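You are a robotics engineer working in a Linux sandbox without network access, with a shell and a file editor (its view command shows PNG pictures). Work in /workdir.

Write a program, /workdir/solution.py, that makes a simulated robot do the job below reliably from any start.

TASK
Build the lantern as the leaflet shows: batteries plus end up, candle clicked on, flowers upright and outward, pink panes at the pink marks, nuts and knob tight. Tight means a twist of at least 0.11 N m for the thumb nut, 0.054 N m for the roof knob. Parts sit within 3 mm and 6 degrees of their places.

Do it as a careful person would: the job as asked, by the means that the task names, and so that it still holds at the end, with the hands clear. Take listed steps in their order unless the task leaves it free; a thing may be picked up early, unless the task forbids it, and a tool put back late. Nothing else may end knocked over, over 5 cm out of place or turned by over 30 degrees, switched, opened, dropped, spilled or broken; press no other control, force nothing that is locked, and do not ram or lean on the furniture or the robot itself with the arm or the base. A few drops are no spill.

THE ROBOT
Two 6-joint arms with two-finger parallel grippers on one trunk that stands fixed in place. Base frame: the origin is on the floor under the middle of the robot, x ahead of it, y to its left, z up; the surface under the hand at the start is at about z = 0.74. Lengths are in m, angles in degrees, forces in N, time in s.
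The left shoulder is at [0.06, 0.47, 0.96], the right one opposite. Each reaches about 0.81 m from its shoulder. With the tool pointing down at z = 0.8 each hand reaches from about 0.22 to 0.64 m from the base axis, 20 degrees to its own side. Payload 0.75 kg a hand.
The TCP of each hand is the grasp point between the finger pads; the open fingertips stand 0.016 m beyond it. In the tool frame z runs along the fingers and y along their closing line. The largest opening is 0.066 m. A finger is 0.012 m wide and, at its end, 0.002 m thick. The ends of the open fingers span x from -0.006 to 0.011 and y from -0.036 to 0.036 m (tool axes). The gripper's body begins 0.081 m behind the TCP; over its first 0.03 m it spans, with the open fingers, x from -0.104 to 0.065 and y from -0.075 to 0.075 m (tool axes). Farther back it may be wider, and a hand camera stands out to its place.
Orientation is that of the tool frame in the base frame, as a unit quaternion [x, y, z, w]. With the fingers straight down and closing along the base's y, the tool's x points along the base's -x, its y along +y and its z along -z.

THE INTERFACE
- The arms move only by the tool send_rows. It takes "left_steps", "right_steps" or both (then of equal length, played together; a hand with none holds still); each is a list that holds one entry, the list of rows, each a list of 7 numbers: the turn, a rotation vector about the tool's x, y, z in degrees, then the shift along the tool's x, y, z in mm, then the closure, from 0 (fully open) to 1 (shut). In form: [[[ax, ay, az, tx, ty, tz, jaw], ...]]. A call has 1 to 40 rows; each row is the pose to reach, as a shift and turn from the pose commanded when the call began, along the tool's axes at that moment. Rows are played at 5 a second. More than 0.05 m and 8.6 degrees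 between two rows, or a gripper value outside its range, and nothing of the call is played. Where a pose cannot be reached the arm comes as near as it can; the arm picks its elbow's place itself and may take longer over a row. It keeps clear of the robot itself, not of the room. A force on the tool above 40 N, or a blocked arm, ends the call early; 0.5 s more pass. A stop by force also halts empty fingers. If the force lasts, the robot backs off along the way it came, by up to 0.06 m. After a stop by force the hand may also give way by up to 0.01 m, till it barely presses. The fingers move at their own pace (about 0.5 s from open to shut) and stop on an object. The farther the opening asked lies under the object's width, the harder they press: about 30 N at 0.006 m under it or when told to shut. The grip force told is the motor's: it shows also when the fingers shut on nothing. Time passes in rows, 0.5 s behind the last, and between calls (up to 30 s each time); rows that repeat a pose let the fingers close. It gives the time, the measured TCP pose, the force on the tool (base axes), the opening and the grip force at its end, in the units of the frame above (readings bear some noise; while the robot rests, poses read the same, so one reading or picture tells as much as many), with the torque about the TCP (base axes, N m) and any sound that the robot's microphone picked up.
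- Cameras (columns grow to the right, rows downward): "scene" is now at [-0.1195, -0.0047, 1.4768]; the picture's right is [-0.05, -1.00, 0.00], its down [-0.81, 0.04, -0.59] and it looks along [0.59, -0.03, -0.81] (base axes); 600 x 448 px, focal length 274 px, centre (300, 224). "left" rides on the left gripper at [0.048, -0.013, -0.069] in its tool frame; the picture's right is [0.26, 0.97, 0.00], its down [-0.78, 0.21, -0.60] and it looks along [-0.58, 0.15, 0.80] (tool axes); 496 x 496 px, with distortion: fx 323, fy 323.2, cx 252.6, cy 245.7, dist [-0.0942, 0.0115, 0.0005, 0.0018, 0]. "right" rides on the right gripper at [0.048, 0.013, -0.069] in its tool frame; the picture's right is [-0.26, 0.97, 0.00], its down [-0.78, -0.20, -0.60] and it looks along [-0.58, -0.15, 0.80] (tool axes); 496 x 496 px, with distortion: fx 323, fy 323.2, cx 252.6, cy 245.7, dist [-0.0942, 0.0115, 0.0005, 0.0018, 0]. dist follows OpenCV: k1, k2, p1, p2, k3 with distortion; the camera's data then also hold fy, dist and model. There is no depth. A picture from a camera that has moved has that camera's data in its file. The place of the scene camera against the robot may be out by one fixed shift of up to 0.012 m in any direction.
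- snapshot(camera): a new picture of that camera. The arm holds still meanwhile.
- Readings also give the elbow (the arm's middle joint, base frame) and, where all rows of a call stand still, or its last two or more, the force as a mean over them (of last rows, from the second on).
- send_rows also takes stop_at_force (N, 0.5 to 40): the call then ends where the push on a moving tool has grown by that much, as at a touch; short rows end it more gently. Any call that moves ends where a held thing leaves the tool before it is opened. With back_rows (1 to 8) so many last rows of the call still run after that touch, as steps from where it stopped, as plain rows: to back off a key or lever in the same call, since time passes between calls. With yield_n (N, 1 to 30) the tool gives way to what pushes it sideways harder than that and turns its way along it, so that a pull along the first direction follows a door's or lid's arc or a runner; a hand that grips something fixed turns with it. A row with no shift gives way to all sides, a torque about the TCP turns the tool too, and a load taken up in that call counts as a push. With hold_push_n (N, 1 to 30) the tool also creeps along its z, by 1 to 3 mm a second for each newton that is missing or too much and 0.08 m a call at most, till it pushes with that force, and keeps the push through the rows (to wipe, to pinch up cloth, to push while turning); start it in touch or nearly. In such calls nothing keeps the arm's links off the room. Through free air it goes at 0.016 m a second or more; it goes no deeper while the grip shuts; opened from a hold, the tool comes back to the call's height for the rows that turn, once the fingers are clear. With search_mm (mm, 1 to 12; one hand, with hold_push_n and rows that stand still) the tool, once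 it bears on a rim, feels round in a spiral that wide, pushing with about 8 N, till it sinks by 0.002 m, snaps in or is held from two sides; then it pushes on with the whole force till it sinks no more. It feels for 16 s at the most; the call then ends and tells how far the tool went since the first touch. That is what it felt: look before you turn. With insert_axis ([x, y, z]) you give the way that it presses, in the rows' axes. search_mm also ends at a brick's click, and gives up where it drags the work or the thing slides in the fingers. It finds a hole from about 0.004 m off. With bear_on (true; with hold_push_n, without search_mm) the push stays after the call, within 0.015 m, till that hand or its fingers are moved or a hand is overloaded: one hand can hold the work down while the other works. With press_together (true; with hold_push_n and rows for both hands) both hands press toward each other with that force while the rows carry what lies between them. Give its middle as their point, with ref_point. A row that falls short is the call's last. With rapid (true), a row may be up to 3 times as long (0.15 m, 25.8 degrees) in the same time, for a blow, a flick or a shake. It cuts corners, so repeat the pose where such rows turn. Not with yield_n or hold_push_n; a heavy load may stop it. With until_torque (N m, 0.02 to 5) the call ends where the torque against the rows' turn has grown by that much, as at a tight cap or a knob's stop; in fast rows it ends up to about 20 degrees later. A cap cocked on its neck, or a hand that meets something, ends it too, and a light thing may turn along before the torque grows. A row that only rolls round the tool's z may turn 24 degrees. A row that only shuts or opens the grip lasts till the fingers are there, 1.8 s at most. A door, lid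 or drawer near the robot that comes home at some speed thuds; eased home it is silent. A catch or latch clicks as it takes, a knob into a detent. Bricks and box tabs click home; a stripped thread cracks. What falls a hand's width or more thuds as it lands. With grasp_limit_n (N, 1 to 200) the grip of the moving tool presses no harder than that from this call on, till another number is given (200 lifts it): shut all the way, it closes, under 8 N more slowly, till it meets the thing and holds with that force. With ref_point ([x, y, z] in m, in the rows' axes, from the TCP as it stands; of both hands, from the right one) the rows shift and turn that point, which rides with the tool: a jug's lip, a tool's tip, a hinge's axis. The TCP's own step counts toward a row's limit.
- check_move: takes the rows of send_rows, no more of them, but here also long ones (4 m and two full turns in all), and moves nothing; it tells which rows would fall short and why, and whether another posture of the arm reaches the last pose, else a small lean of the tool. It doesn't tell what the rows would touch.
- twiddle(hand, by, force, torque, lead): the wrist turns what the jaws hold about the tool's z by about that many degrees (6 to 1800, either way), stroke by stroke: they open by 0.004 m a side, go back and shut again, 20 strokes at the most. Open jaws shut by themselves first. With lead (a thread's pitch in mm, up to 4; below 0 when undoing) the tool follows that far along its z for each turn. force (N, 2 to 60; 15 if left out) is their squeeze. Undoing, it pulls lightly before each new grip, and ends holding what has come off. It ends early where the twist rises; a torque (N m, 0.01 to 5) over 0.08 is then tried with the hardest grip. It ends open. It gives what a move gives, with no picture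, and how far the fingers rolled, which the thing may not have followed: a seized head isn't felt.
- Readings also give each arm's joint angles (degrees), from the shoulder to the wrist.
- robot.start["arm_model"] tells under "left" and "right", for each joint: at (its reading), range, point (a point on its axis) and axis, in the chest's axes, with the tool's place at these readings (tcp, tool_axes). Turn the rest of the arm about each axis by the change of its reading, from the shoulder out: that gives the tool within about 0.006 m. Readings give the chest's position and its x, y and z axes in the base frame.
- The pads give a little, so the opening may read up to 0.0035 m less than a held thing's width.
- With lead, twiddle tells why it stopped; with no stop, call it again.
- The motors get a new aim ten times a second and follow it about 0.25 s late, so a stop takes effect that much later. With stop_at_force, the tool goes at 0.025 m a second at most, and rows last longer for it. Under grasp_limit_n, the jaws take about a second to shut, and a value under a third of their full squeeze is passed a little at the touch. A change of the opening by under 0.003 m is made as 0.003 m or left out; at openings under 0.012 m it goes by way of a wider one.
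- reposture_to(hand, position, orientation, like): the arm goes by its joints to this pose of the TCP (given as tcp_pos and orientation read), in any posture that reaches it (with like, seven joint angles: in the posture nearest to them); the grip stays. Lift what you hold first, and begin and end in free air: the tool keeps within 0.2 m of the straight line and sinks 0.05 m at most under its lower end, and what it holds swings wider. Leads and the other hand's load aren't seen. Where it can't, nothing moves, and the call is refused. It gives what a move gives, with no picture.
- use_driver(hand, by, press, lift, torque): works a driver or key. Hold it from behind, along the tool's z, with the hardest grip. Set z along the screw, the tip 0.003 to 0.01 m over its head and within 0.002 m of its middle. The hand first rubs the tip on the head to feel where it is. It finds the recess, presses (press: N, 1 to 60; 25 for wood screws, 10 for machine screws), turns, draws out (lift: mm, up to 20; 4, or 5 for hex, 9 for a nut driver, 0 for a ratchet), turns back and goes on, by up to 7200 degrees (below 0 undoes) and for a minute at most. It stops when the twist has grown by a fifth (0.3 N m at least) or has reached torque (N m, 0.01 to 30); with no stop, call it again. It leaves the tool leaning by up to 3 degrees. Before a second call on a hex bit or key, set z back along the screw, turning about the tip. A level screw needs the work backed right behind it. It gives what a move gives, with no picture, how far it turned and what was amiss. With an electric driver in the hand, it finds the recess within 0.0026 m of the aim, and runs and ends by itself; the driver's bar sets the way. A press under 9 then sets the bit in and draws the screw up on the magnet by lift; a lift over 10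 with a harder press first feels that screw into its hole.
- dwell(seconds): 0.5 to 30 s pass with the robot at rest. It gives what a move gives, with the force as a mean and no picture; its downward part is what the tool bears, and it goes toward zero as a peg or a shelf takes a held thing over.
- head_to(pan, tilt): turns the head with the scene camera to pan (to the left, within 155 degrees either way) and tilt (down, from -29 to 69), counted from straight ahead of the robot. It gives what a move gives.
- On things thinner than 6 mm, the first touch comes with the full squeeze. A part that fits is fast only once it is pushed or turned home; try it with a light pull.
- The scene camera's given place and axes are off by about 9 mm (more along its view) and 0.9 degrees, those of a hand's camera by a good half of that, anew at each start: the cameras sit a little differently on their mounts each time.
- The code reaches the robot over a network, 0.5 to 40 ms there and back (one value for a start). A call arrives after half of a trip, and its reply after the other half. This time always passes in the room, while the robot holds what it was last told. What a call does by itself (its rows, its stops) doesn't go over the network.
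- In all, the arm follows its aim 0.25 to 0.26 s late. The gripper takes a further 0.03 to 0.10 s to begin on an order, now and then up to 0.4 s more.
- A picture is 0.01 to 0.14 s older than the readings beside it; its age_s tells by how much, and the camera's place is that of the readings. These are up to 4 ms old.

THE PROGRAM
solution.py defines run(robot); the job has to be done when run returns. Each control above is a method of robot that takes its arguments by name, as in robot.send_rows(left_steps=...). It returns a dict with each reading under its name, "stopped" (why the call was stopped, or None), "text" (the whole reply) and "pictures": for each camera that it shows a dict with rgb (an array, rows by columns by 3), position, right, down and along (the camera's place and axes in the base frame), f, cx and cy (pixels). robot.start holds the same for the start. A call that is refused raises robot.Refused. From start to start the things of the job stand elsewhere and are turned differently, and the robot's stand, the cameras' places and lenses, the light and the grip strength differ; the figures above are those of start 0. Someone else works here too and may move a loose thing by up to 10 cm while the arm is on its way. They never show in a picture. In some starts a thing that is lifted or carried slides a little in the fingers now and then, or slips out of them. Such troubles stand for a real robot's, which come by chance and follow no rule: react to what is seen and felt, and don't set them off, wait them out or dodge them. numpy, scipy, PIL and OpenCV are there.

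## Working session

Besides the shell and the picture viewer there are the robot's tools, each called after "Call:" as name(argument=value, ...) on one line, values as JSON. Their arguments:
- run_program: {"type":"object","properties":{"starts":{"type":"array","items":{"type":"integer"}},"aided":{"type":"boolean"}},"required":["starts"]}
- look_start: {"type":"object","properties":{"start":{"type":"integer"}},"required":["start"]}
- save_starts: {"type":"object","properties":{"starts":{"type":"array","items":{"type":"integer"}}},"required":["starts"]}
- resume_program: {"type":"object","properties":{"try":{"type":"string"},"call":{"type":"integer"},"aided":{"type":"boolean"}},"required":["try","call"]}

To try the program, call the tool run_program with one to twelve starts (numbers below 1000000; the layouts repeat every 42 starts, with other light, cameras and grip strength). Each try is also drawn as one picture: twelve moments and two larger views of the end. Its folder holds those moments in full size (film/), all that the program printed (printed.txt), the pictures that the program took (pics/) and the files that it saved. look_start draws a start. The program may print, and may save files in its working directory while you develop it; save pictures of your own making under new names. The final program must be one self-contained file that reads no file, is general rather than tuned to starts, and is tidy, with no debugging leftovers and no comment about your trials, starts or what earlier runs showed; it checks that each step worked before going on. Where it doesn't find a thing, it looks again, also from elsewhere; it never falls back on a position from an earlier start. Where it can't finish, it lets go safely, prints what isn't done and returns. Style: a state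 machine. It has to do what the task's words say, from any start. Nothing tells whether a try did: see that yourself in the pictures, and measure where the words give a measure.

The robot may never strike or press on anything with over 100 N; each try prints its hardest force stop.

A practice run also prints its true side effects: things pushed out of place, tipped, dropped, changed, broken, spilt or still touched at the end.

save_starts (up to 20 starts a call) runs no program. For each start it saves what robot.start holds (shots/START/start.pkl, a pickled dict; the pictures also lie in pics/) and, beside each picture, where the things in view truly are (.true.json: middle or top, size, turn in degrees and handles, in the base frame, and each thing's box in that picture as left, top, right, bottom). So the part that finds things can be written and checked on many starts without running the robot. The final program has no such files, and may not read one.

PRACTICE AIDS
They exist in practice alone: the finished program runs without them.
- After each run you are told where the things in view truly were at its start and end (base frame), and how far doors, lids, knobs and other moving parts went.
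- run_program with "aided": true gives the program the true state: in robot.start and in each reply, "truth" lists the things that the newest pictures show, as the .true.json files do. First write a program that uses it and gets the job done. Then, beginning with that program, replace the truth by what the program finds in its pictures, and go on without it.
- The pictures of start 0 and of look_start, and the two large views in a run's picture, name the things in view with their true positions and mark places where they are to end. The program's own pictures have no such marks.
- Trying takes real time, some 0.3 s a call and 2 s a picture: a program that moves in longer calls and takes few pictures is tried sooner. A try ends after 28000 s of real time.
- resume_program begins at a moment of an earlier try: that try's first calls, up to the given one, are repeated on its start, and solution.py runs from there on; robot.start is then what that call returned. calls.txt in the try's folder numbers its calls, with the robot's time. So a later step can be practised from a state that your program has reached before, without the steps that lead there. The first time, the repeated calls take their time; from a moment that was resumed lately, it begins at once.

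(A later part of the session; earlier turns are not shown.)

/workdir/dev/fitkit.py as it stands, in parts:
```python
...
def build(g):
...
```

View /workdir/v/p.png

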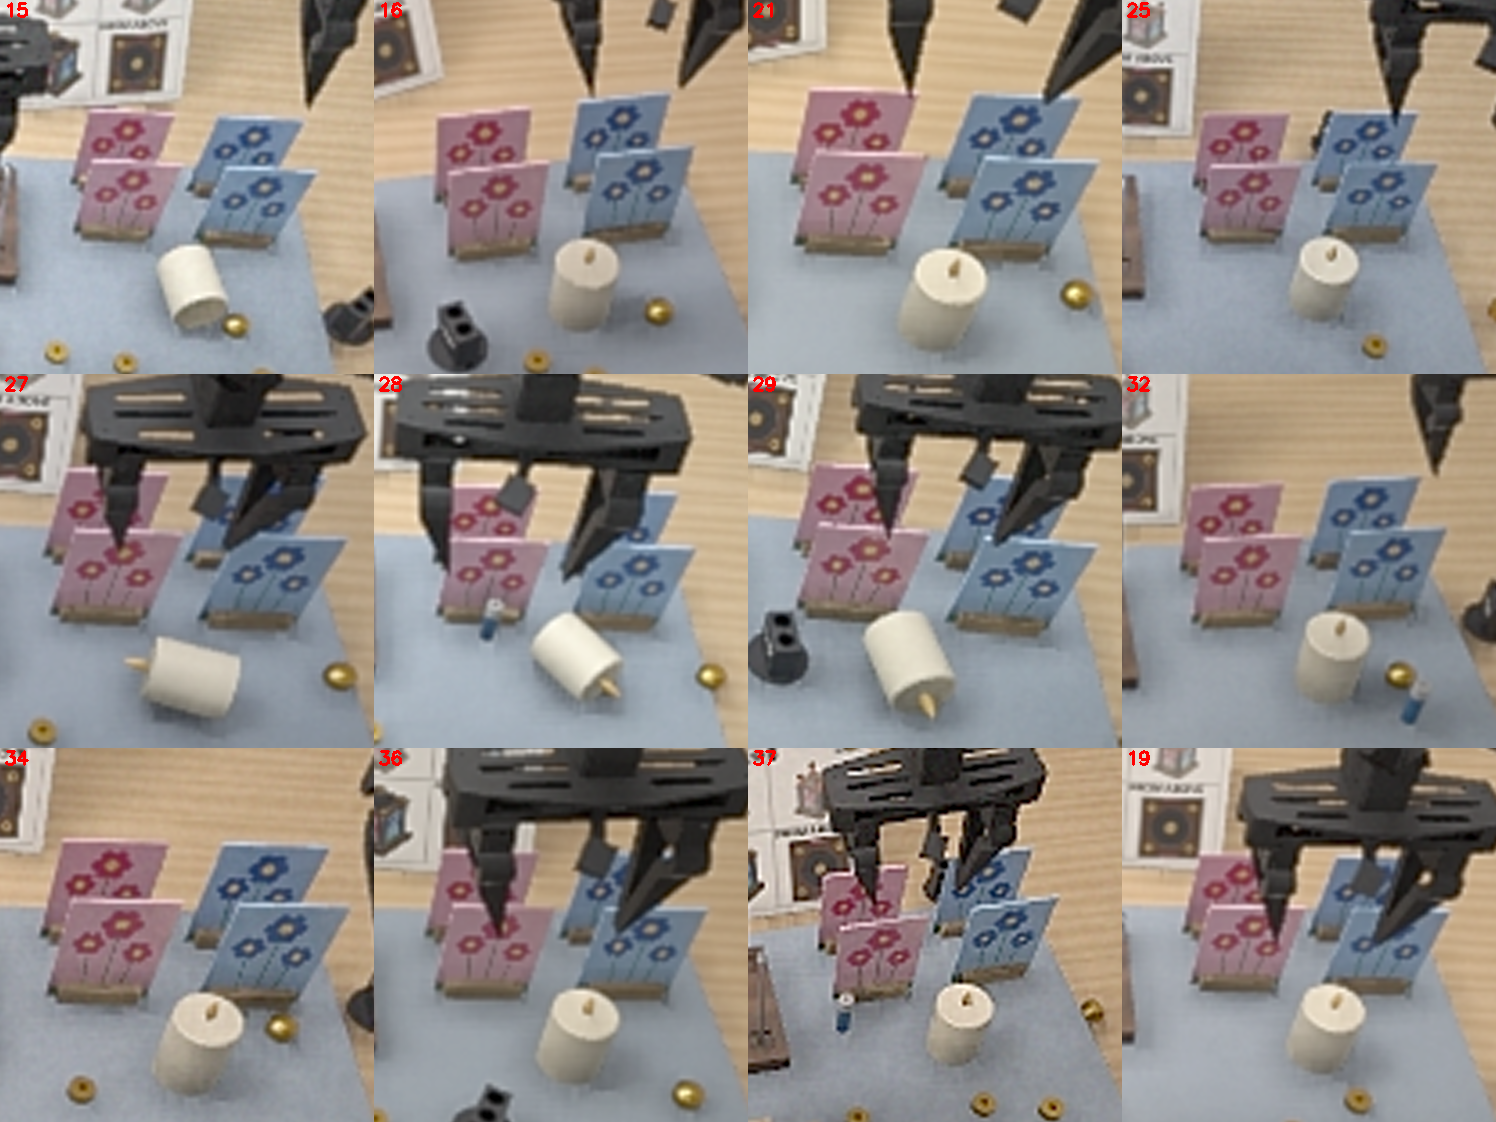

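```bash
cd /workdir/dev; export OMP_NUM_THREADS=1 OPENBLAS_NUM_THREADS=1; (python plantest.py 15 16 21 25 27 28 | grep -v leaflet > ../v/plan_a.txt) & python plantest.py 29 32 34 36 37 19 | grep -v leaflet > ../v/plan_b.txt; wait; cat ../v/plan_a.txt ../v/plan_b.txt; head -30 t_mock.py; cat ../solution.py; python build.py
```

```text
15 lder:3.6R tery:0.7L tery:1.0R ndle:2.5R post:1.4L post:2.8L post:0.6L post:1.1L pane:6.9Rh pane:0.7R pane:2.4R pane:0.6R rame:1.0L  nut:2.1L  nut:1.8R roof:0.4L 11s
16 lder:3.3R tery:0.8L tery:0.9R ndle:1.2R post:1.4L post:2.8L post:0.6L post:1.1L pane:6.9Rh pane:0.7R pane:2.4R pane:0.6R rame:1.0L  nut:2.3R  nut:4.4L roof:0.4L 11s
21 lder:3.2L tery:1.0L tery:1.1L ndle:1.2R post:1.4L post:2.8L post:0.6L post:1.2L pane:6.9Rh pane:0.7R pane:2.4R pane:0.6R rame:1.0L  nut:2.3R  nut:1.9R roof:0.4L 10s
25 lder:7.7Rh tery:0.7L tery:9.4L(6)p(4) ndle:1.2R post:1.4L post:2.8L post:0.6L post:1.1L pane:6.9Rh pane:0.7R pane:2.4R pane:0.6R rame:1.0L  nut:2.3R  nut:1.9R roof:0.4L 10s
27 lder:1.3R tery:2.1L tery:0.7R ndle:2.1R post:2.1L post:5.7Lh post:0.7L post:2.8L pane:1.9R pane:0.4R pane:1.1R pane:0.5R rame:1.3L  nut:1.9R  nut:1.8R roof:0.5L 9s
28 lder:2.3L tery:0.6L tery:1.0R ndle:5.7Rh post:1.4L post:2.8L post:0.6L post:1.1L pane:6.9Rh pane:0.7R pane:2.4R pane:0.6R rame:1.0L  nut:2.3L  nut:1.9R roof:0.4L 10s
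29 lder:3.2R tery:0.6L ndle:2.5R post:1.4L post:2.8L post:0.6L post:1.1L pane:6.9Rh pane:0.7R pane:2.4R pane:0.6R rame:1.0L  nut:1.9L  nut:1.9R  nut:1.9R roof:0.4L 10s
32 lder:7.3Rp(5) tery:3.1L tery:0.9R ndle:1.5R post:8.5Lh post:6.3Lh post:0.8L post:5.5Lh pane:13.8Rhh pane:0.7R pane:1.8R pane:0.9R rame:2.3L  nut:2.3R  nut:1.9R roof:0.6R 11s
34 lder:7.0Rp(5) tery:3.3L tery:5.5L ndle:1.5R post:8.5Lh post:6.3Lh post:0.8L post:5.5Lh pane:13.8Rhh pane:0.7R pane:1.8R pane:0.9R rame:2.3L  nut:2.2R  nut:1.8R roof:0.7L 9s
36 lder:3.3R tery:1.0R tery:1.1R ndle:1.5R post:8.5Lh post:6.1Lh post:0.8L post:5.5Lh pane:13.8Rhh pane:0.7R pane:1.8R pane:0.9R rame:2.3L  nut:2.2R  nut:1.9R roof:0.7L 9s
37 lder:1.4R tery:0.5R tery:0.6R ndle:0.7R post:1.0L post:3.7L post:0.6L post:1.7L pane:0.9R pane:0.4R pane:0.8R pane:0.4R rame:1.1L  nut:1.8R  nut:1.7R roof:0.4L 10s
19 lder:7.0Rp(5) tery:1.1R ndle:1.5R post:8.5Lh post:6.3Lh post:0.8L post:5.5Lh pane:13.8Rhh pane:0.7R pane:1.8R pane:0.9R rame:2.3L  nut:2.3R  nut:1.9R  nut:1.8R roof:0.5R 9s
from harness import *
import re
rb=Rb(); rb.n=0
def send(self,commands,jaw=None,**o):
    self.command=commands[-1]
    if not STUCK[0]: self.q=self.aim.copy()
STUCK=[False]; Arm.send=send; Arm.reaches=lambda *a:True
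Eyes.look=lambda *a:None; Skills.feel=lambda *a:[]
class M: share=0.4; count=0; 
def meas(self,part,*a): m=M(); m.pose=part.pose; return m
Eyes.measure=meas
def shut(self,force=200): self.gap=W[0]
Arm.shut=shut; W=[3]
txt=open('/workdir/runs/044_start119/printed.txt').read()
n=[int(x) for x in re.findall(r'\[(\d+)\] pick blue pane',txt)][0]
b=load_state(f'/workdir/runs/044_start119/ck{n}.pkl',rb); s=b.plan(); print(s.__name__); a=b.move.arm
s=s(); print(s.__name__,a.way_out,show(offset(a.tool@a.grip,b.part.pose)))
b=load_state(f'/workdir/runs/044_start119/ck{n}.pkl',rb); s=b.plan(); a=b.move.arm
g=Skills.grasp
def g2(*x): g(*x); STUCK[0]=True
Skills.grasp=g2
try: s()
except Trouble as e: print('T',e,a.held,a.way_out)
Skills.grasp=g; STUCK[0]=False
b=load_state('/workdir/runs/044_start86/ck600.pkl',rb); b.plan(); st=b.move; a=st.arm; a.q=a.aim=a.cal.joints(shifted(st.tool,6*UP)); STUCK[0]=True
print(b.skills.lower(a,lambda h:shifted(st.tool,h*UP),6,0)); STUCK[0]=False
a.q=a.aim=a.cal.joints(shifted(st.tool,6*UP)); print(b.skills.jiggle(a,st.tool))
b=load_state('/workdir/runs/044_start101/ck1087.pkl',rb); W[0]=30; s=b.screw(); print(s.__name__,b.cell.home); s=s(); print(s.__name__); print(b.planner.stroke(b.part,b.goal.pose[:3,3]).angle/DEG); print(b.advance().__name__)
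import sys; sys.path.insert(0, '/workdir/dev')
from harness import *
def run(robot):
    dev_run(robot, resume=None, until=None)
undefined set()
unused []
unread attrs []
2794 lines; longest 153 ; over 140: 7
```

```bash
cd /workdir; python dev/t_mock.py 2>&1 | tail -12; rm -rf dev/src_bak6; cp -r src dev/src_bak6
```

```text
  jiggle [0. 0. 6.]
  jiggle [0. 0. 6.]
False
  jiggle [-0. -0. -2.]
True
slide [-20.33   8.42   0.  ]
  approach miss [0. 0. 0.]
  drawn [ 0.  0.  0. -0. -0.  0.] [0. 0. 0. 0. 0. 0.] [ 8.   9.5 -2.6]
  slid [-20.33   8.42   0.  ] [-20.33   8.42   0.  ]
screw
74.99999999999999
choose
```

Call:
run_program(starts=[183,184,187,189,193,195,196,197,200,202,204,205])

```text
start 183: the program ran to its end; ended at 3117 s after 1737 calls; force stops 0; side effects: none; picture: runs/046_start183/film.png
truly, at the start (base frame, m): battery holder middle [0.387, -0.417, 0.763], turned 133.0 degrees; battery middle [0.489, 0.216, 0.776], turned 106.0 degrees; battery middle [0.29, -0.016, 0.776], turned -29.0 degrees; corner post middle [0.545, 0.15, 0.811], turned -90.0 degrees; corner post middle [0.545, 0.21, 0.811], turned -90.0 degrees; corner post middle [0.545, 0.27, 0.811], turned -90.0 degrees; corner post middle [0.545, 0.33, 0.811], turned -90.0 degrees; pink flower pane middle [0.553, -0.18, 0.807], turned -90.0 degrees; blue flower pane middle [0.553, -0.31, 0.807], turned -90.0 degrees; pink flower pane middle [0.483, -0.18, 0.807], turned -90.0 degrees; blue flower pane middle [0.483, -0.31, 0.807], turned -90.0 degrees; top frame middle [0.39, 0.3, 0.768], turned -90.0 degrees; lantern roof middle [0.307, 0.155, 0.778], turned -59.0 degrees; candle middle [0.41, -0.247, 0.778], turned -80.0 degrees; thumb nut middle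 [0.324, -0.114, 0.757], turned -149.0 degrees; thumb nut middle [0.315, -0.181, 0.757], turned 85.0 degrees
truly, at the end (base frame, m): corner post middle [0.426, -0.052, 0.827], turned -94.0 degrees; corner post middle [0.433, 0.048, 0.827], turned -95.0 degrees; corner post middle [0.533, 0.041, 0.827], turned -94.0 degrees; corner post middle [0.526, -0.059, 0.827], turned 176.0 degrees; pink flower pane middle [0.429, -0.001, 0.829], turned -94.0 degrees; blue flower pane middle [0.483, 0.045, 0.829], turned 176.0 degrees; blue flower pane middle [0.476, -0.056, 0.829], turned -4.0 degrees; top frame middle [0.48, -0.005, 0.89], turned -4.0 degrees; lantern roof middle [0.48, -0.005, 0.914], turned -10.0 degrees; thumb nut middle [0.533, 0.041, 0.899], turned -126.0 degrees; thumb nut middle [0.434, 0.048, 0.899], turned 32.0 degrees; thumb nut middle [0.426, -0.052, 0.899], turned -163.0 degrees; thumb nut middle [0.526, -0.059, 0.899], turned 135.0 degrees; roof knob middle [0.48, -0.005, 0.942], turned 125.0 degrees
  entered [-1.88 -0.92  0.15]
  entered [ 0.62  1.23 -5.5 ]
  down -4.0 [1.14 0.2  0.02]
[1517] verify roof
  seat (array([0.48, 0.69]), array([ 0.72, -0.16,  0.09, -0.09,  0.03, -0.  ]))
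  seated [ 0.72 -0.16  0.09 -0.09  0.03 -0.  ] base [ 0.07 -4.63 -3.8 ]
[1519] advance roof
[1519] choose 
  time 4662 cpu 153
[1519] inspect roof knob
  seen [-112. -297.    9.] [('knob', 64, 96, 2, 0), ('knob', 65, 96, 2, 1), (' nut', 29, 100, 0, 90), (' nut', 29, 100, 1, 89)]
[1527] plan roof knob
  chain 2.02 place right 6.4
[1527] pick roof knob
  before grasp 0.69 120 [ 0.16  0.48 -0.    0.25  0.31 -0.01]
  approach miss [1.22 0.82 0.24]
  gap 24.3 of 25.4
  in hand [0.83] [-0.07 -0.01  0.35 -0.42  0.7  -0.51]  [ 0.04 -4.63 -3.8 ]
[1538] plan roof knob
  chain 0.74 place right 6.4
[1538] place roof knob
  in hand [0.66 0.64] [ 0.76 -0.06 -0.42 -0.9   3.27 -0.98]  [ 0.12 -4.79 -3.76]
  hover miss [-0.44  0.08  1.85] [0. 0. 0.]
  entered [ 0.95 -0.37  0.53]
  entered [ 0.87 -0.3   0.42]
  entered [ 0.68 -0.2   0.32]
  entered [-1.01 -0.64 -0.02]
  lift test 2.54 3.19
[1567] verify roof knob
  seat (array([0.47, 0.73]), array([-0.16,  0.48,  7.1 ,  0.67, -3.28,  0.  ]))
  seated [-0.16  0.48  7.1   0.67 -3.28  0.  ] base [ 0.36 -5.24 -3.69]
[1569] screw roof knob
  stroke right 457.5 105.0 40.0
  height 6.58 creep [ 0.35 -0.33] pull [-0.  0.] aside [-0.03  0.9 ] [ 0.25 -5.46 -3.79]
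  height 5.56 creep [-0.17 -0.06] pull [0. 0.] aside [0.19 2.14] [ 0.19 -5.53 -3.78]
  height 4.79 creep [ 0.02 -0.33] pull [-0.  0.] aside [0.79 1.81] [ 0.48 -5.62 -3.89]
  height 4.29 creep [-0.51  0.17] pull [0. 0.] aside [0.16 1.88] [ 0.41 -5.62 -3.85]
  height 2.42 creep [ 1.28 -0.39] pull [-0.  0.] aside [0.12 2.13] [ 0.27 -5.91 -3.9 ]
  height 2.05 creep [-0.64 -0.16] pull [0. 0.] aside [0.49 1.98] [ 0.5  -5.89 -3.91]
  height 0.84 creep [ 0.67 -0.09] pull [-0.  0.] aside [0.38 1.73] [ 0.51 -6.03 -3.92]
  height 0.8 creep [-0.23 -0.17] pull [0. 0.] aside [0.39 2.23] [ 0.73 -5.92 -3.85]
  height 0.5 creep [-0.95  0.13] pull [0. 0.] aside [0.01 1.63] [ 0.35 -5.84 -3.89]
  twist [ 0.    0.02  0.07  0.06  0.05 -0.    0.11  0.16  0.19  0.24  0.18] idle [ 0.02 -0.   -0.   -0.    0.04] height 0.4 [ 0.65 -6.07 -3.9 ]
  twist [0.   0.13 0.13 0.08 0.06 0.09 0.12 0.18 0.15 0.18 0.17] idle [ 0.02 -0.   -0.   -0.    0.04] height 0.42 [ 0.71 -5.99 -3.95]
[1733] advance roof knob
[1733] choose 
  time 5551 cpu 169
[1733] finish 
The lantern is built.
calls 1737 time 5558 cpu 169 MB 215 goals left 0

start 184: the program ran to its end; ended at 2998 s after 1703 calls; force stops 0; side effects: none; picture: runs/046_start184/film.png
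truly, at the start (base frame, m): battery holder middle [0.374, -0.128, 0.774], turned -166.0 degrees; battery middle [0.267, -0.128, 0.765], turned 142.0 degrees; battery middle [0.26, -0.092, 0.765], turned 71.0 degrees; corner post middle [0.545, 0.15, 0.811], turned -90.0 degrees; corner post middle [0.545, 0.21, 0.811], turned -90.0 degrees; corner post middle [0.545, 0.27, 0.811], turned -90.0 degrees; corner post middle [0.545, 0.33, 0.811], turned -90.0 degrees; pink flower pane middle [0.553, -0.18, 0.807], turned -90.0 degrees; blue flower pane middle [0.553, -0.31, 0.807], turned -90.0 degrees; pink flower pane middle [0.483, -0.18, 0.807], turned -90.0 degrees; blue flower pane middle [0.483, -0.31, 0.807], turned -90.0 degrees; top frame middle [0.39, 0.3, 0.768], turned -90.0 degrees; lantern roof middle [0.46, 0.148, 0.778], turned -16.0 degrees; candle middle [0.405, -0.245, 0.793], turned 90.0 degrees; thumb nut middle [0.261, 0.076, 0.746], turned 102.0 degrees; thumb nut middle [0.347, -0.193, 0.757], turned 160.0 degrees
truly, at the end (base frame, m): corner post middle [0.42, -0.037, 0.827], turned -100.0 degrees; corner post middle [0.437, 0.062, 0.827], turned -99.0 degrees; corner post middle [0.519, -0.054, 0.827], turned -99.0 degrees; pink flower pane middle [0.428, 0.012, 0.83], turned -100.0 degrees; top frame middle [0.478, 0.004, 0.89], turned -9.0 degrees; lantern roof middle [0.478, 0.003, 0.914], turned 161.0 degrees; thumb nut middle [0.52, -0.054, 0.899], turned -176.0 degrees; thumb nut middle [0.536, 0.045, 0.899], turned 51.0 degrees; thumb nut middle [0.438, 0.062, 0.899], turned 95.0 degrees; thumb nut middle [0.421, -0.037, 0.899], turned -85.0 degrees; roof knob middle [0.478, 0.003, 0.942], turned -171.0 degrees
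5  -0.56 -0.33] [0.85 0.7  0.  ]
  entered [ 0.42  0.14 -1.49]
  entered [ 0.27  0.16 -1.63]
  entered [-0.56  0.12 -5.32]
  down -4.0 [-0.08 -0.01 -0.13]
[1482] verify roof
  seat (array([0.6 , 0.77]), array([-0.47, -0.45,  0.01,  0.  ,  0.2 ,  0.01]))
  seated [-0.47 -0.45  0.01  0.    0.2   0.01] base [-1.69  4.57 -9.48]
[1484] advance roof
[1484] choose 
  time 4196 cpu 148
[1484] inspect roof knob
  seen [ -96. -314.    9.] [('knob', 63, 97, 2, 0), ('knob', 62, 96, 2, 1), (' nut', 32, 100, 1, 0), ('knob', 42, 52, 1, 179)]
[1492] plan roof knob
  chain 1.98 place right 6.4
[1492] pick roof knob
  before grasp 0.72 120 [ 0.7   0.13 -0.04 -0.56  0.08 -0.  ]
  approach miss [ 0.62 -0.55 -0.56]
  gap 24.6 of 25.4
  in hand [0.83] [-0.19  0.13  0.38 -0.06  0.79 -0.09]  [-1.75  4.54 -9.48]
[1502] plan roof knob
  chain 0.79 place right 6.4
[1502] place roof knob
  in hand [0.78 0.68] [ 0.49  0.05 -0.96  0.17 -1.09  0.2 ]  [-2.16  4.41 -9.39]
  hover miss [-1.36  0.53  0.26] [0.88 0.06 0.  ]
  entered [-0.6   2.36  2.42]
  entered [-0.54 -1.65 -0.02]
  entered [ 0.94  0.09 -0.51]
  entered [-0.86 -1.11 -0.08]
  lift test 3.07 3.37
[1535] verify roof knob
  seat (array([0.7 , 0.61]), array([-0.  ,  0.03,  6.97, -1.93,  0.21, -0.03]))
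  seated [-0.    0.03  6.97 -1.93  0.21 -0.03] base [-2.53  4.58 -9.4 ]
[1537] screw roof knob
  stroke left 367.5 112.5 40.0
  height 6.07 creep [0.61 0.55] pull [-0. -0.] aside [ 0.2  -0.09] [-2.44  4.56 -9.11]
  height 5.37 creep [-0.26 -0.31] pull [0. 0.] aside [ 0.53 -0.03] [-2.23  4.65 -9.16]
  height 4.59 creep [ 0.06 -0.3 ] pull [-0.  0.] aside [0.82 0.03] [-2.38  4.63 -9.16]
  height 3.74 creep [0.13 0.17] pull [-0. -0.] aside [ 0.51 -0.24] [-2.39  4.39 -9.21]
  height 2.74 creep [-0.48  0.57] pull [ 0. -0.] aside [ 0.19 -0.78] [-2.33  4.26 -9.23]
  height 1.98 creep [-0.52 -0.81] pull [0. 0.] aside [ 0.77 -0.32] [-2.27  4.24 -9.25]
  height 1.15 creep [0.44 0.27] pull [-0. -0.] aside [ 0.32 -0.33] [-2.23  4.16 -9.25]
  height 0.27 creep [ 0.53 -0.41] pull [-0.  0.] aside [ 0.41 -0.04] [-2.35  4.03 -9.23]
  twist [ 0.   -0.09 -0.06 -0.04  0.01 -0.03  0.18  0.1   0.11  0.16  0.15] idle [-0.01  0.02 -0.05  0.    0.  ] height 0.2 [-2.28  3.95 -9.25]
  twist [0.   0.12 0.13 0.07 0.08 0.09 0.2  0.18 0.15 0.22 0.19] idle [-0.01  0.02 -0.05  0.    0.  ] height 0.17 [-2.3   3.9  -9.32]
[1699] advance roof knob
[1699] choose 
  time 4991 cpu 161
[1699] finish 
The lantern is built.
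calls 1703 time 4996 cpu 161 MB 216 goals left 0

start 187: the program ran to its end; ended at 3761 s after 2150 calls; force stops 0; side effects: none; picture: runs/046_start187/film.png
truly, at the start (base frame, m): battery holder middle [0.297, -0.106, 0.765], turned 50.0 degrees; battery middle [0.301, -0.34, 0.765], turned 21.0 degrees; corner post middle [0.595, 0.1, 0.811], turned -90.0 degrees; corner post middle [0.595, 0.16, 0.811], turned -90.0 degrees; corner post middle [0.595, 0.22, 0.811], turned -90.0 degrees; corner post middle [0.595, 0.28, 0.811], turned -90.0 degrees; pink flower pane middle [0.603, -0.23, 0.807], turned -90.0 degrees; blue flower pane middle [0.603, -0.36, 0.807], turned -90.0 degrees; pink flower pane middle [0.533, -0.23, 0.807], turned -90.0 degrees; blue flower pane middle [0.533, -0.36, 0.807], turned -90.0 degrees; top frame middle [0.44, 0.25, 0.768], turned -90.0 degrees; lantern roof middle [0.336, 0.045, 0.778], turned 68.0 degrees; candle middle [0.455, -0.295, 0.793], turned 90.0 degrees; thumb nut middle [0.298, -0.206, 0.746], turned 166.0 degrees; thumb nut middle [0.358, -0.254, 0.757], turned -161.0 degrees; thumb nut middle [0.327, -0.302, 0.757], turned 0.0 degrees
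truly, at the end (base frame, m): corner post middle [0.45, -0.088, 0.827], turned 174.0 degrees; corner post middle [0.461, 0.011, 0.827], turned -96.0 degrees; corner post middle [0.549, -0.099, 0.827], turned 174.0 degrees; corner post middle [0.56, 0.001, 0.827], turned -96.0 degrees; pink flower pane middle [0.455, -0.038, 0.829], turned -96.0 degrees; blue flower pane middle [0.511, 0.006, 0.829], turned 174.0 degrees; blue flower pane middle [0.5, -0.094, 0.829], turned -6.0 degrees; top frame middle [0.505, -0.044, 0.89], turned -96.0 degrees; lantern roof middle [0.505, -0.043, 0.914], turned -123.0 degrees; thumb nut middle [0.55, -0.098, 0.899], turned -15.0 degrees; thumb nut middle [0.461, 0.012, 0.899], turned -174.0 degrees; thumb nut middle [0.45, -0.088, 0.899], turned -176.0 degrees; thumb nut middle [0.56, 0.001, 0.899], turned 127.0 degrees; roof knob middle [0.505, -0.043, 0.942], turned 142.0 degrees
knob', 60, 100, 2, 179), ('knob', 55, 63, 2, 0), ('knob', 56, 68, 2, 1), (' nut', 20, 97, 0, 0)]
[1908] plan roof knob
  chain 8.13 hand_over right 6.4
[1908] pick roof knob
  before grasp 0.61 191 [ 0.53  0.18  0.03 -0.19  0.32  0.  ]
  approach miss [-1.36 -0.27 -0.74]
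  gap 24.4 of 25.4
  in hand [0.64] [ 0.37  0.04 -0.27  1.07  0.78 -0.01]  [-25.58   8.24  -3.62]
[1919] plan roof knob
  chain 7.07 hand_over  6.4
[1919] hand_over roof knob
  in hand [0.49 0.59] [ 0.11 -0.23 -0.16  0.69  0.98  0.01]  [-25.65   8.04  -3.65]
  approach miss [-0.35  1.25  0.35]
  gap 24.4 of 25.4
  in hand [0.71 0.51] [-1.61  0.12  1.02 -0.11 -0.57 -0.25]  [-25.66   8.2   -3.6 ]
[1938] plan roof knob
  chain 0.49 place left 6.4
[1938] place roof knob
  in hand [0.58 0.5 ] [ 1.16 -0.42 -1.64  0.55 -1.45  0.94]  [-25.53   8.39  -3.61]
  hover miss [ 0.28 -0.26 -1.09] [ 0.31 -1.03  0.  ]
  entered [-0.03 -0.32 -0.45]
  entered [-0.43 -0.06 -0.52]
  entered [ 1.05 -1.27 -0.84]
  entered [-1.41  2.1   0.97]
  lift test 5.2 4.88
[1968] verify roof knob
  seat (array([0.51, 0.62]), array([-0.2 , -0.17,  6.97,  0.99, -3.24, -0.01]))
  seated [-0.2  -0.17  6.97  0.99 -3.24 -0.01] base [-25.45   8.44  -3.64]
[1970] screw roof knob
  stroke right 465.0 120.0 40.0
  height 6.49 creep [0.  0.5] pull [ 0. -0.] aside [-0.52  1.14] [-25.48   8.25  -3.64]
  height 5.88 creep [0.23 0.1 ] pull [-0. -0.] aside [-0.68  1.38] [-25.49   8.37  -3.68]
  height 4.79 creep [ 0.6  -0.06] pull [-0.  0.] aside [-0.74  1.97] [-25.55   8.38  -3.63]
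  height 3.96 creep [-0.28 -0.07] pull [0. 0.] aside [-0.91  2.04] [-25.5    8.43  -3.6 ]
  height 3.72 creep [-0.35  0.17] pull [ 0. -0.] aside [-0.72  2.01] [-25.44   8.36  -3.61]
  height 2.82 creep [-0.03 -0.34] pull [0. 0.] aside [0.01 2.27] [-25.47   8.22  -3.54]
  height 2.36 creep [-0.52  0.14] pull [ 0. -0.] aside [-0.12  1.67] [-25.52   8.25  -3.61]
  height 1.08 creep [ 0.17 -0.12] pull [-0.  0.] aside [-0.4   1.21] [-25.47   8.27  -3.61]
  height 0.52 creep [-0.3   0.02] pull [ 0. -0.] aside [-0.1  1.7] [-25.52   8.26  -3.65]
  twist [ 0.   -0.05 -0.03 -0.02  0.01  0.1   0.04  0.13  0.14  0.14  0.22] idle [ 0.01 -0.01  0.03  0.01  0.  ] height 0.49 [-23.82   5.18  -5.9 ]
  twist [0.   0.11 0.09 0.07 0.07 0.16 0.15 0.15 0.17 0.25 0.19] idle [ 0.01 -0.01  0.03  0.01  0.  ] height 0.44 [-23.92   5.12  -6.03]
[2146] advance roof knob
[2146] choose 
  time 7172 cpu 196
[2146] finish 
The lantern is built.
calls 2150 time 7176 cpu 196 MB 219 goals left 0

start 189: the program ran to its end; ended at 3056 s after 1713 calls; force stops 0; side effects: none; picture: runs/046_start189/film.png
truly, at the start (base frame, m): battery holder middle [0.251, -0.006, 0.768], turned -160.0 degrees; battery middle [0.253, 0.123, 0.765], turned -108.0 degrees; battery middle [0.248, -0.122, 0.765], turned 21.0 degrees; corner post middle [0.545, 0.15, 0.811], turned -90.0 degrees; corner post middle [0.545, 0.21, 0.811], turned -90.0 degrees; corner post middle [0.545, 0.27, 0.811], turned -90.0 degrees; corner post middle [0.545, 0.33, 0.811], turned -90.0 degrees; pink flower pane middle [0.553, -0.18, 0.807], turned -90.0 degrees; blue flower pane middle [0.553, -0.31, 0.807], turned -90.0 degrees; pink flower pane middle [0.483, -0.18, 0.807], turned -90.0 degrees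; blue flower pane middle [0.483, -0.31, 0.807], turned -90.0 degrees; top frame middle [0.39, 0.3, 0.768], turned -90.0 degrees; lantern roof middle [0.385, 0.155, 0.778], turned -90.0 degrees; candle middle [0.405, -0.245, 0.793], turned 90.0 degrees; thumb nut middle [0.292, -0.07, 0.757], turned -172.0 degrees; thumb nut middle [0.303, -0.17, 0.757], turned -41.0 degrees
truly, at the end (base frame, m): corner post middle [0.422, -0.047, 0.827], turned -101.0 degrees; corner post middle [0.441, 0.052, 0.827], turned -11.0 degrees; corner post middle [0.52, -0.065, 0.827], turned -101.0 degrees; pink flower pane middle [0.432, 0.002, 0.83], turned -101.0 degrees; top frame middle [0.48, -0.006, 0.89], turned -11.0 degrees; lantern roof middle [0.481, -0.007, 0.914], turned 114.0 degrees; thumb nut middle [0.539, 0.033, 0.899], turned 85.0 degrees; thumb nut middle [0.52, -0.065, 0.899], turned -166.0 degrees; thumb nut middle [0.441, 0.052, 0.899], turned -128.0 degrees; thumb nut middle [0.422, -0.046, 0.899], turned 59.0 degrees; roof knob middle [0.481, -0.007, 0.942], turned 96.0 degrees
.64]), array([-0.16, -0.68,  0.08, -0.03,  0.31, -0.  ]))
  seated [-0.16 -0.68  0.08 -0.03  0.31 -0.  ] base [  0.53  -5.67 -10.99]
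[1466] advance roof
[1466] choose 
  time 4572 cpu 143
[1466] inspect roof knob
  seen [ -43. -368.    9.] [('knob', 62, 95, 2, 0), ('knob', 63, 95, 2, 1), (' nut', 23, 98, 0, 0), (' nut', 23, 83, 0, 179)]
[1474] plan roof knob
  chain 1.94 place right 6.4
[1474] pick roof knob
  before grasp 0.66 121 [-0.15  0.06 -0.06 -0.56 -0.09  0.  ]
  approach miss [-0.14 -1.41 -0.9 ]
  gap 24.3 of 25.4
  in hand [0.77] [0.27 0.02 0.67 1.35 2.47 1.46]  [  0.56  -5.73 -11.  ]
[1485] plan roof knob
  chain 0.78 place right 6.4
[1485] place roof knob
  in hand [0.64 0.58] [ 0.45 -0.13 -0.65 -0.61  1.2  -0.66]  [  0.58  -5.92 -10.99]
  hover miss [0.07 0.48 0.7 ] [2.69 1.29 0.  ]
  entered [ 1.53  1.33 -0.97]
  entered [-0.3   0.14 -0.61]
  entered [-0.25  0.18 -0.72]
  entered [ 0.34  0.28 -0.73]
  lift test 2.51 1.84
[1517] verify roof knob
  seat (array([0.67, 0.62]), array([ 0.06, -0.11,  7.11, -2.11, -2.39,  0.03]))
  seated [ 0.06 -0.11  7.11 -2.11 -2.39  0.03] base [  0.83  -6.05 -10.98]
[1519] screw roof knob
  stroke left 367.5 112.5 40.0
  height 6.41 creep [-0.36  1.  ] pull [ 0. -0.] aside [1.79 0.19] [  1.06  -5.73 -10.96]
  height 5.82 creep [ 0.05 -0.02] pull [-0.  0.] aside [ 1.89 -0.24] [  1.02  -5.9  -10.92]
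  height 5.25 creep [-0.04 -0.23] pull [0. 0.] aside [2.42 0.14] [  0.79  -6.01 -10.83]
  height 4.56 creep [-0.2   0.34] pull [ 0. -0.] aside [2.98 0.19] [  0.82  -5.89 -10.84]
  height 4.03 creep [ 0.36 -0.29] pull [-0.  0.] aside [2.6  0.38] [  0.85  -5.89 -10.85]
  height 3.43 creep [-0.27  0.24] pull [0. 0.] aside [ 3.01 -0.17] [  0.78  -5.89 -10.85]
  height 2.82 creep [-0.01  0.21] pull [-0.  0.] aside [2.65 0.27] [  0.79  -5.81 -10.85]
  height 2.09 creep [0.24 0.01] pull [-0.  0.] aside [2.77 0.06] [  0.79  -5.81 -10.83]
  height 1.26 creep [ 0.23 -0.23] pull [-0.  0.] aside [2.75 0.06] [  0.79  -5.76 -10.83]
  height 0.48 creep [-0.18  0.01] pull [0. 0.] aside [ 2.78 -0.03] [  0.92  -5.81 -10.9 ]
  twist [ 0.   -0.03 -0.04 -0.03  0.04  0.07  0.08  0.12  0.16  0.16  0.18] idle [0.   0.   0.02 0.03 0.06] height 0.25 [  1.    -5.82 -10.86]
  twist [0.   0.07 0.11 0.17 0.12 0.09 0.17 0.15 0.09 0.21 0.22] idle [0.   0.   0.02 0.03 0.06] height 0.4 [  0.88  -5.81 -10.89]
[1709] advance roof knob
[1709] choose 
  time 5505 cpu 159
[1709] finish 
The lantern is built.
calls 1713 time 5509 cpu 159 MB 221 goals left 0

start 193: the program ran to its end; ended at 3196 s after 1790 calls; force stops 0; side effects: none; picture: runs/046_start193/film.png
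truly, at the start (base frame, m): battery holder middle [0.621, -0.306, 0.765], turned -113.0 degrees; battery middle [0.589, 0.205, 0.776], turned -175.0 degrees; battery middle [0.507, 0.233, 0.776], turned 62.0 degrees; corner post middle [0.545, 0.15, 0.811], turned -90.0 degrees; corner post middle [0.545, 0.21, 0.811], turned -90.0 degrees; corner post middle [0.545, 0.27, 0.811], turned -90.0 degrees; corner post middle [0.545, 0.33, 0.811], turned -90.0 degrees; pink flower pane middle [0.553, -0.18, 0.807], turned -90.0 degrees; blue flower pane middle [0.553, -0.31, 0.807], turned -90.0 degrees; pink flower pane middle [0.483, -0.18, 0.807], turned -90.0 degrees; blue flower pane middle [0.483, -0.31, 0.807], turned -90.0 degrees; top frame middle [0.39, 0.3, 0.768], turned -90.0 degrees; lantern roof middle [0.285, 0.141, 0.778], turned -157.0 degrees; candle middle [0.405, -0.245, 0.793], turned 90.0 degrees; thumb nut middle [0.293, -0.15, 0.757], turned -54.0 degrees; thumb nut middle [0.25, -0.244, 0.746], turned 28.0 degrees
truly, at the end (base frame, m): corner post middle [0.416, -0.046, 0.827], turned -100.0 degrees; corner post middle [0.434, 0.053, 0.827], turned -101.0 degrees; corner post middle [0.515, -0.065, 0.827], turned 170.0 degrees; pink flower pane middle [0.424, 0.003, 0.829], turned -100.0 degrees; top frame middle [0.475, -0.006, 0.89], turned -11.0 degrees; lantern roof middle [0.476, -0.006, 0.914], turned 107.0 degrees; thumb nut middle [0.533, 0.034, 0.899], turned -155.0 degrees; thumb nut middle [0.416, -0.046, 0.899], turned -121.0 degrees; thumb nut middle [0.515, -0.064, 0.899], turned 155.0 degrees; thumb nut middle [0.435, 0.052, 0.899], turned -46.0 degrees; roof knob middle [0.476, -0.006, 0.942], turned 155.0 degrees
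03  0.12  0.  ]
  approach miss [-0.15 -0.15  0.07]
  gap 24.5 of 25.4
  in hand [0.56] [ 0.51  0.01 -0.    0.08  0.58 -0.  ]  [ -4.41  -6.   -10.93]
[1543] plan roof knob
  chain 6.88 hand_over  6.4
[1543] hand_over roof knob
  in hand [0.55 0.64] [-0.15 -0.05 -0.15  0.68  0.31 -0.01]  [ -4.43  -6.   -10.91]
  approach miss [0.27 0.11 0.6 ]
  gap 24.5 of 25.4
  in hand [0.54 0.48] [-0.82 -0.11  0.41  0.33 -0.92 -0.62]  [ -4.35  -5.98 -10.88]
[1558] plan roof knob
  chain 0.63 place left 6.4
[1558] place roof knob
  in hand [0.61 0.53] [ 0.44  0.19 -0.36  0.08  0.2  -0.1 ]  [ -4.31  -6.01 -10.84]
  hover miss [-0.56 -0.16  0.47] [0. 0. 0.]
  entered [-0.25 -0.63 -0.22]
  entered [-0.43 -0.11 -0.83]
  entered [-0.03  0.51 -0.54]
  entered [ 0.31 -0.92 -0.25]
  lift test 6.09 5.28
[1586] verify roof knob
  seat (array([0.66, 0.57]), array([-0.21, -0.41,  6.57, -0.38, -0.4 ,  0.  ]))
  seated [-0.21 -0.41  6.57 -0.38 -0.4   0.  ] base [ -4.07  -6.03 -10.58]
[1588] screw roof knob
  stroke left 367.5 112.5 40.0
  height 6.35 creep [0.18 1.19] pull [ 0. -0.] aside [1.23 0.54] [ -4.66  -6.39 -10.92]
  height 5.42 creep [-1.2 -0. ] pull [0. 0.] aside [2.45 0.8 ] [ -5.35  -7.43 -10.32]
  height 4.84 creep [0.03 0.25] pull [0. 0.] aside [2.22 0.5 ] [ -4.94  -7.32 -10.74]
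  height 4.24 creep [ 0.04 -0.21] pull [0. 0.] aside [2.03 0.48] [ -4.96  -7.16 -10.79]
  height 3.72 creep [0.16 0.27] pull [0. 0.] aside [2.   0.61] [ -4.93  -7.15 -10.76]
  height 3.15 creep [-0.4  -0.07] pull [0. 0.] aside [2.88 0.21] [ -5.04  -7.34 -10.83]
  height 2.31 creep [-0.01 -0.11] pull [0. 0.] aside [2.66 1.  ] [ -5.23  -7.47 -10.82]
  height 1.46 creep [-0.16 -0.03] pull [0. 0.] aside [3.36 0.56] [ -5.14  -7.19 -10.79]
  height 0.75 creep [-0.27 -0.35] pull [0. 0.] aside [3.21 0.48] [ -5.31  -7.16 -10.76]
  height 0.75 creep [0.04 0.28] pull [0. 0.] aside [2.18 0.71] [ -5.36  -7.29 -10.85]
  height 0.67 creep [0.46 0.2 ] pull [0. 0.] aside [2.12 0.85] [ -5.34  -7.25 -10.78]
  height 0.65 creep [-0.41  0.14] pull [0. 0.] aside [2.66 0.78] [ -5.43  -7.22 -10.81]
  twist [0.   0.02 0.07 0.   0.05 0.07 0.09 0.09 0.16 0.17 0.24] idle [ 0.    0.02  0.04  0.01 -0.01] height 0.67 [ -5.44  -7.44 -10.72]
  twist [ 0.    0.05 -0.06  0.03  0.08  0.08  0.08  0.11  0.15  0.14  0.19] idle [ 0.    0.02  0.04  0.01 -0.01] height 0.63 [ -5.49  -7.45 -10.76]
[1786] advance roof knob
[1786] choose 
  time 5637 cpu 185
[1786] finish 
The lantern is built.
calls 1790 time 5643 cpu 185 MB 210 goals left 0

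start 195: the program ran to its end; ended at 4583 s after 3451 calls; force stops 0; side effects: none; picture: runs/046_start195/film.png
truly, at the start (base frame, m): battery holder middle [0.253, -0.098, 0.765], turned -76.0 degrees; battery middle [0.283, 0.198, 0.776], turned -81.0 degrees; battery middle [0.265, -0.2, 0.765], turned -172.0 degrees; corner post middle [0.545, 0.1, 0.811], turned -90.0 degrees; corner post middle [0.545, 0.16, 0.811], turned -90.0 degrees; corner post middle [0.545, 0.22, 0.811], turned -90.0 degrees; corner post middle [0.545, 0.28, 0.811], turned -90.0 degrees; pink flower pane middle [0.553, -0.23, 0.807], turned -90.0 degrees; blue flower pane middle [0.553, -0.36, 0.807], turned -90.0 degrees; pink flower pane middle [0.483, -0.23, 0.807], turned -90.0 degrees; blue flower pane middle [0.483, -0.36, 0.807], turned -90.0 degrees; top frame middle [0.39, 0.25, 0.768], turned -90.0 degrees; lantern roof middle [0.436, 0.11, 0.778], turned -176.0 degrees; candle middle [0.403, -0.279, 0.778], turned 163.0 degrees; thumb nut middle [0.353, -0.168, 0.757], turned 62.0 degrees; thumb nut middle [0.276, -0.272, 0.757], turned 49.0 degrees
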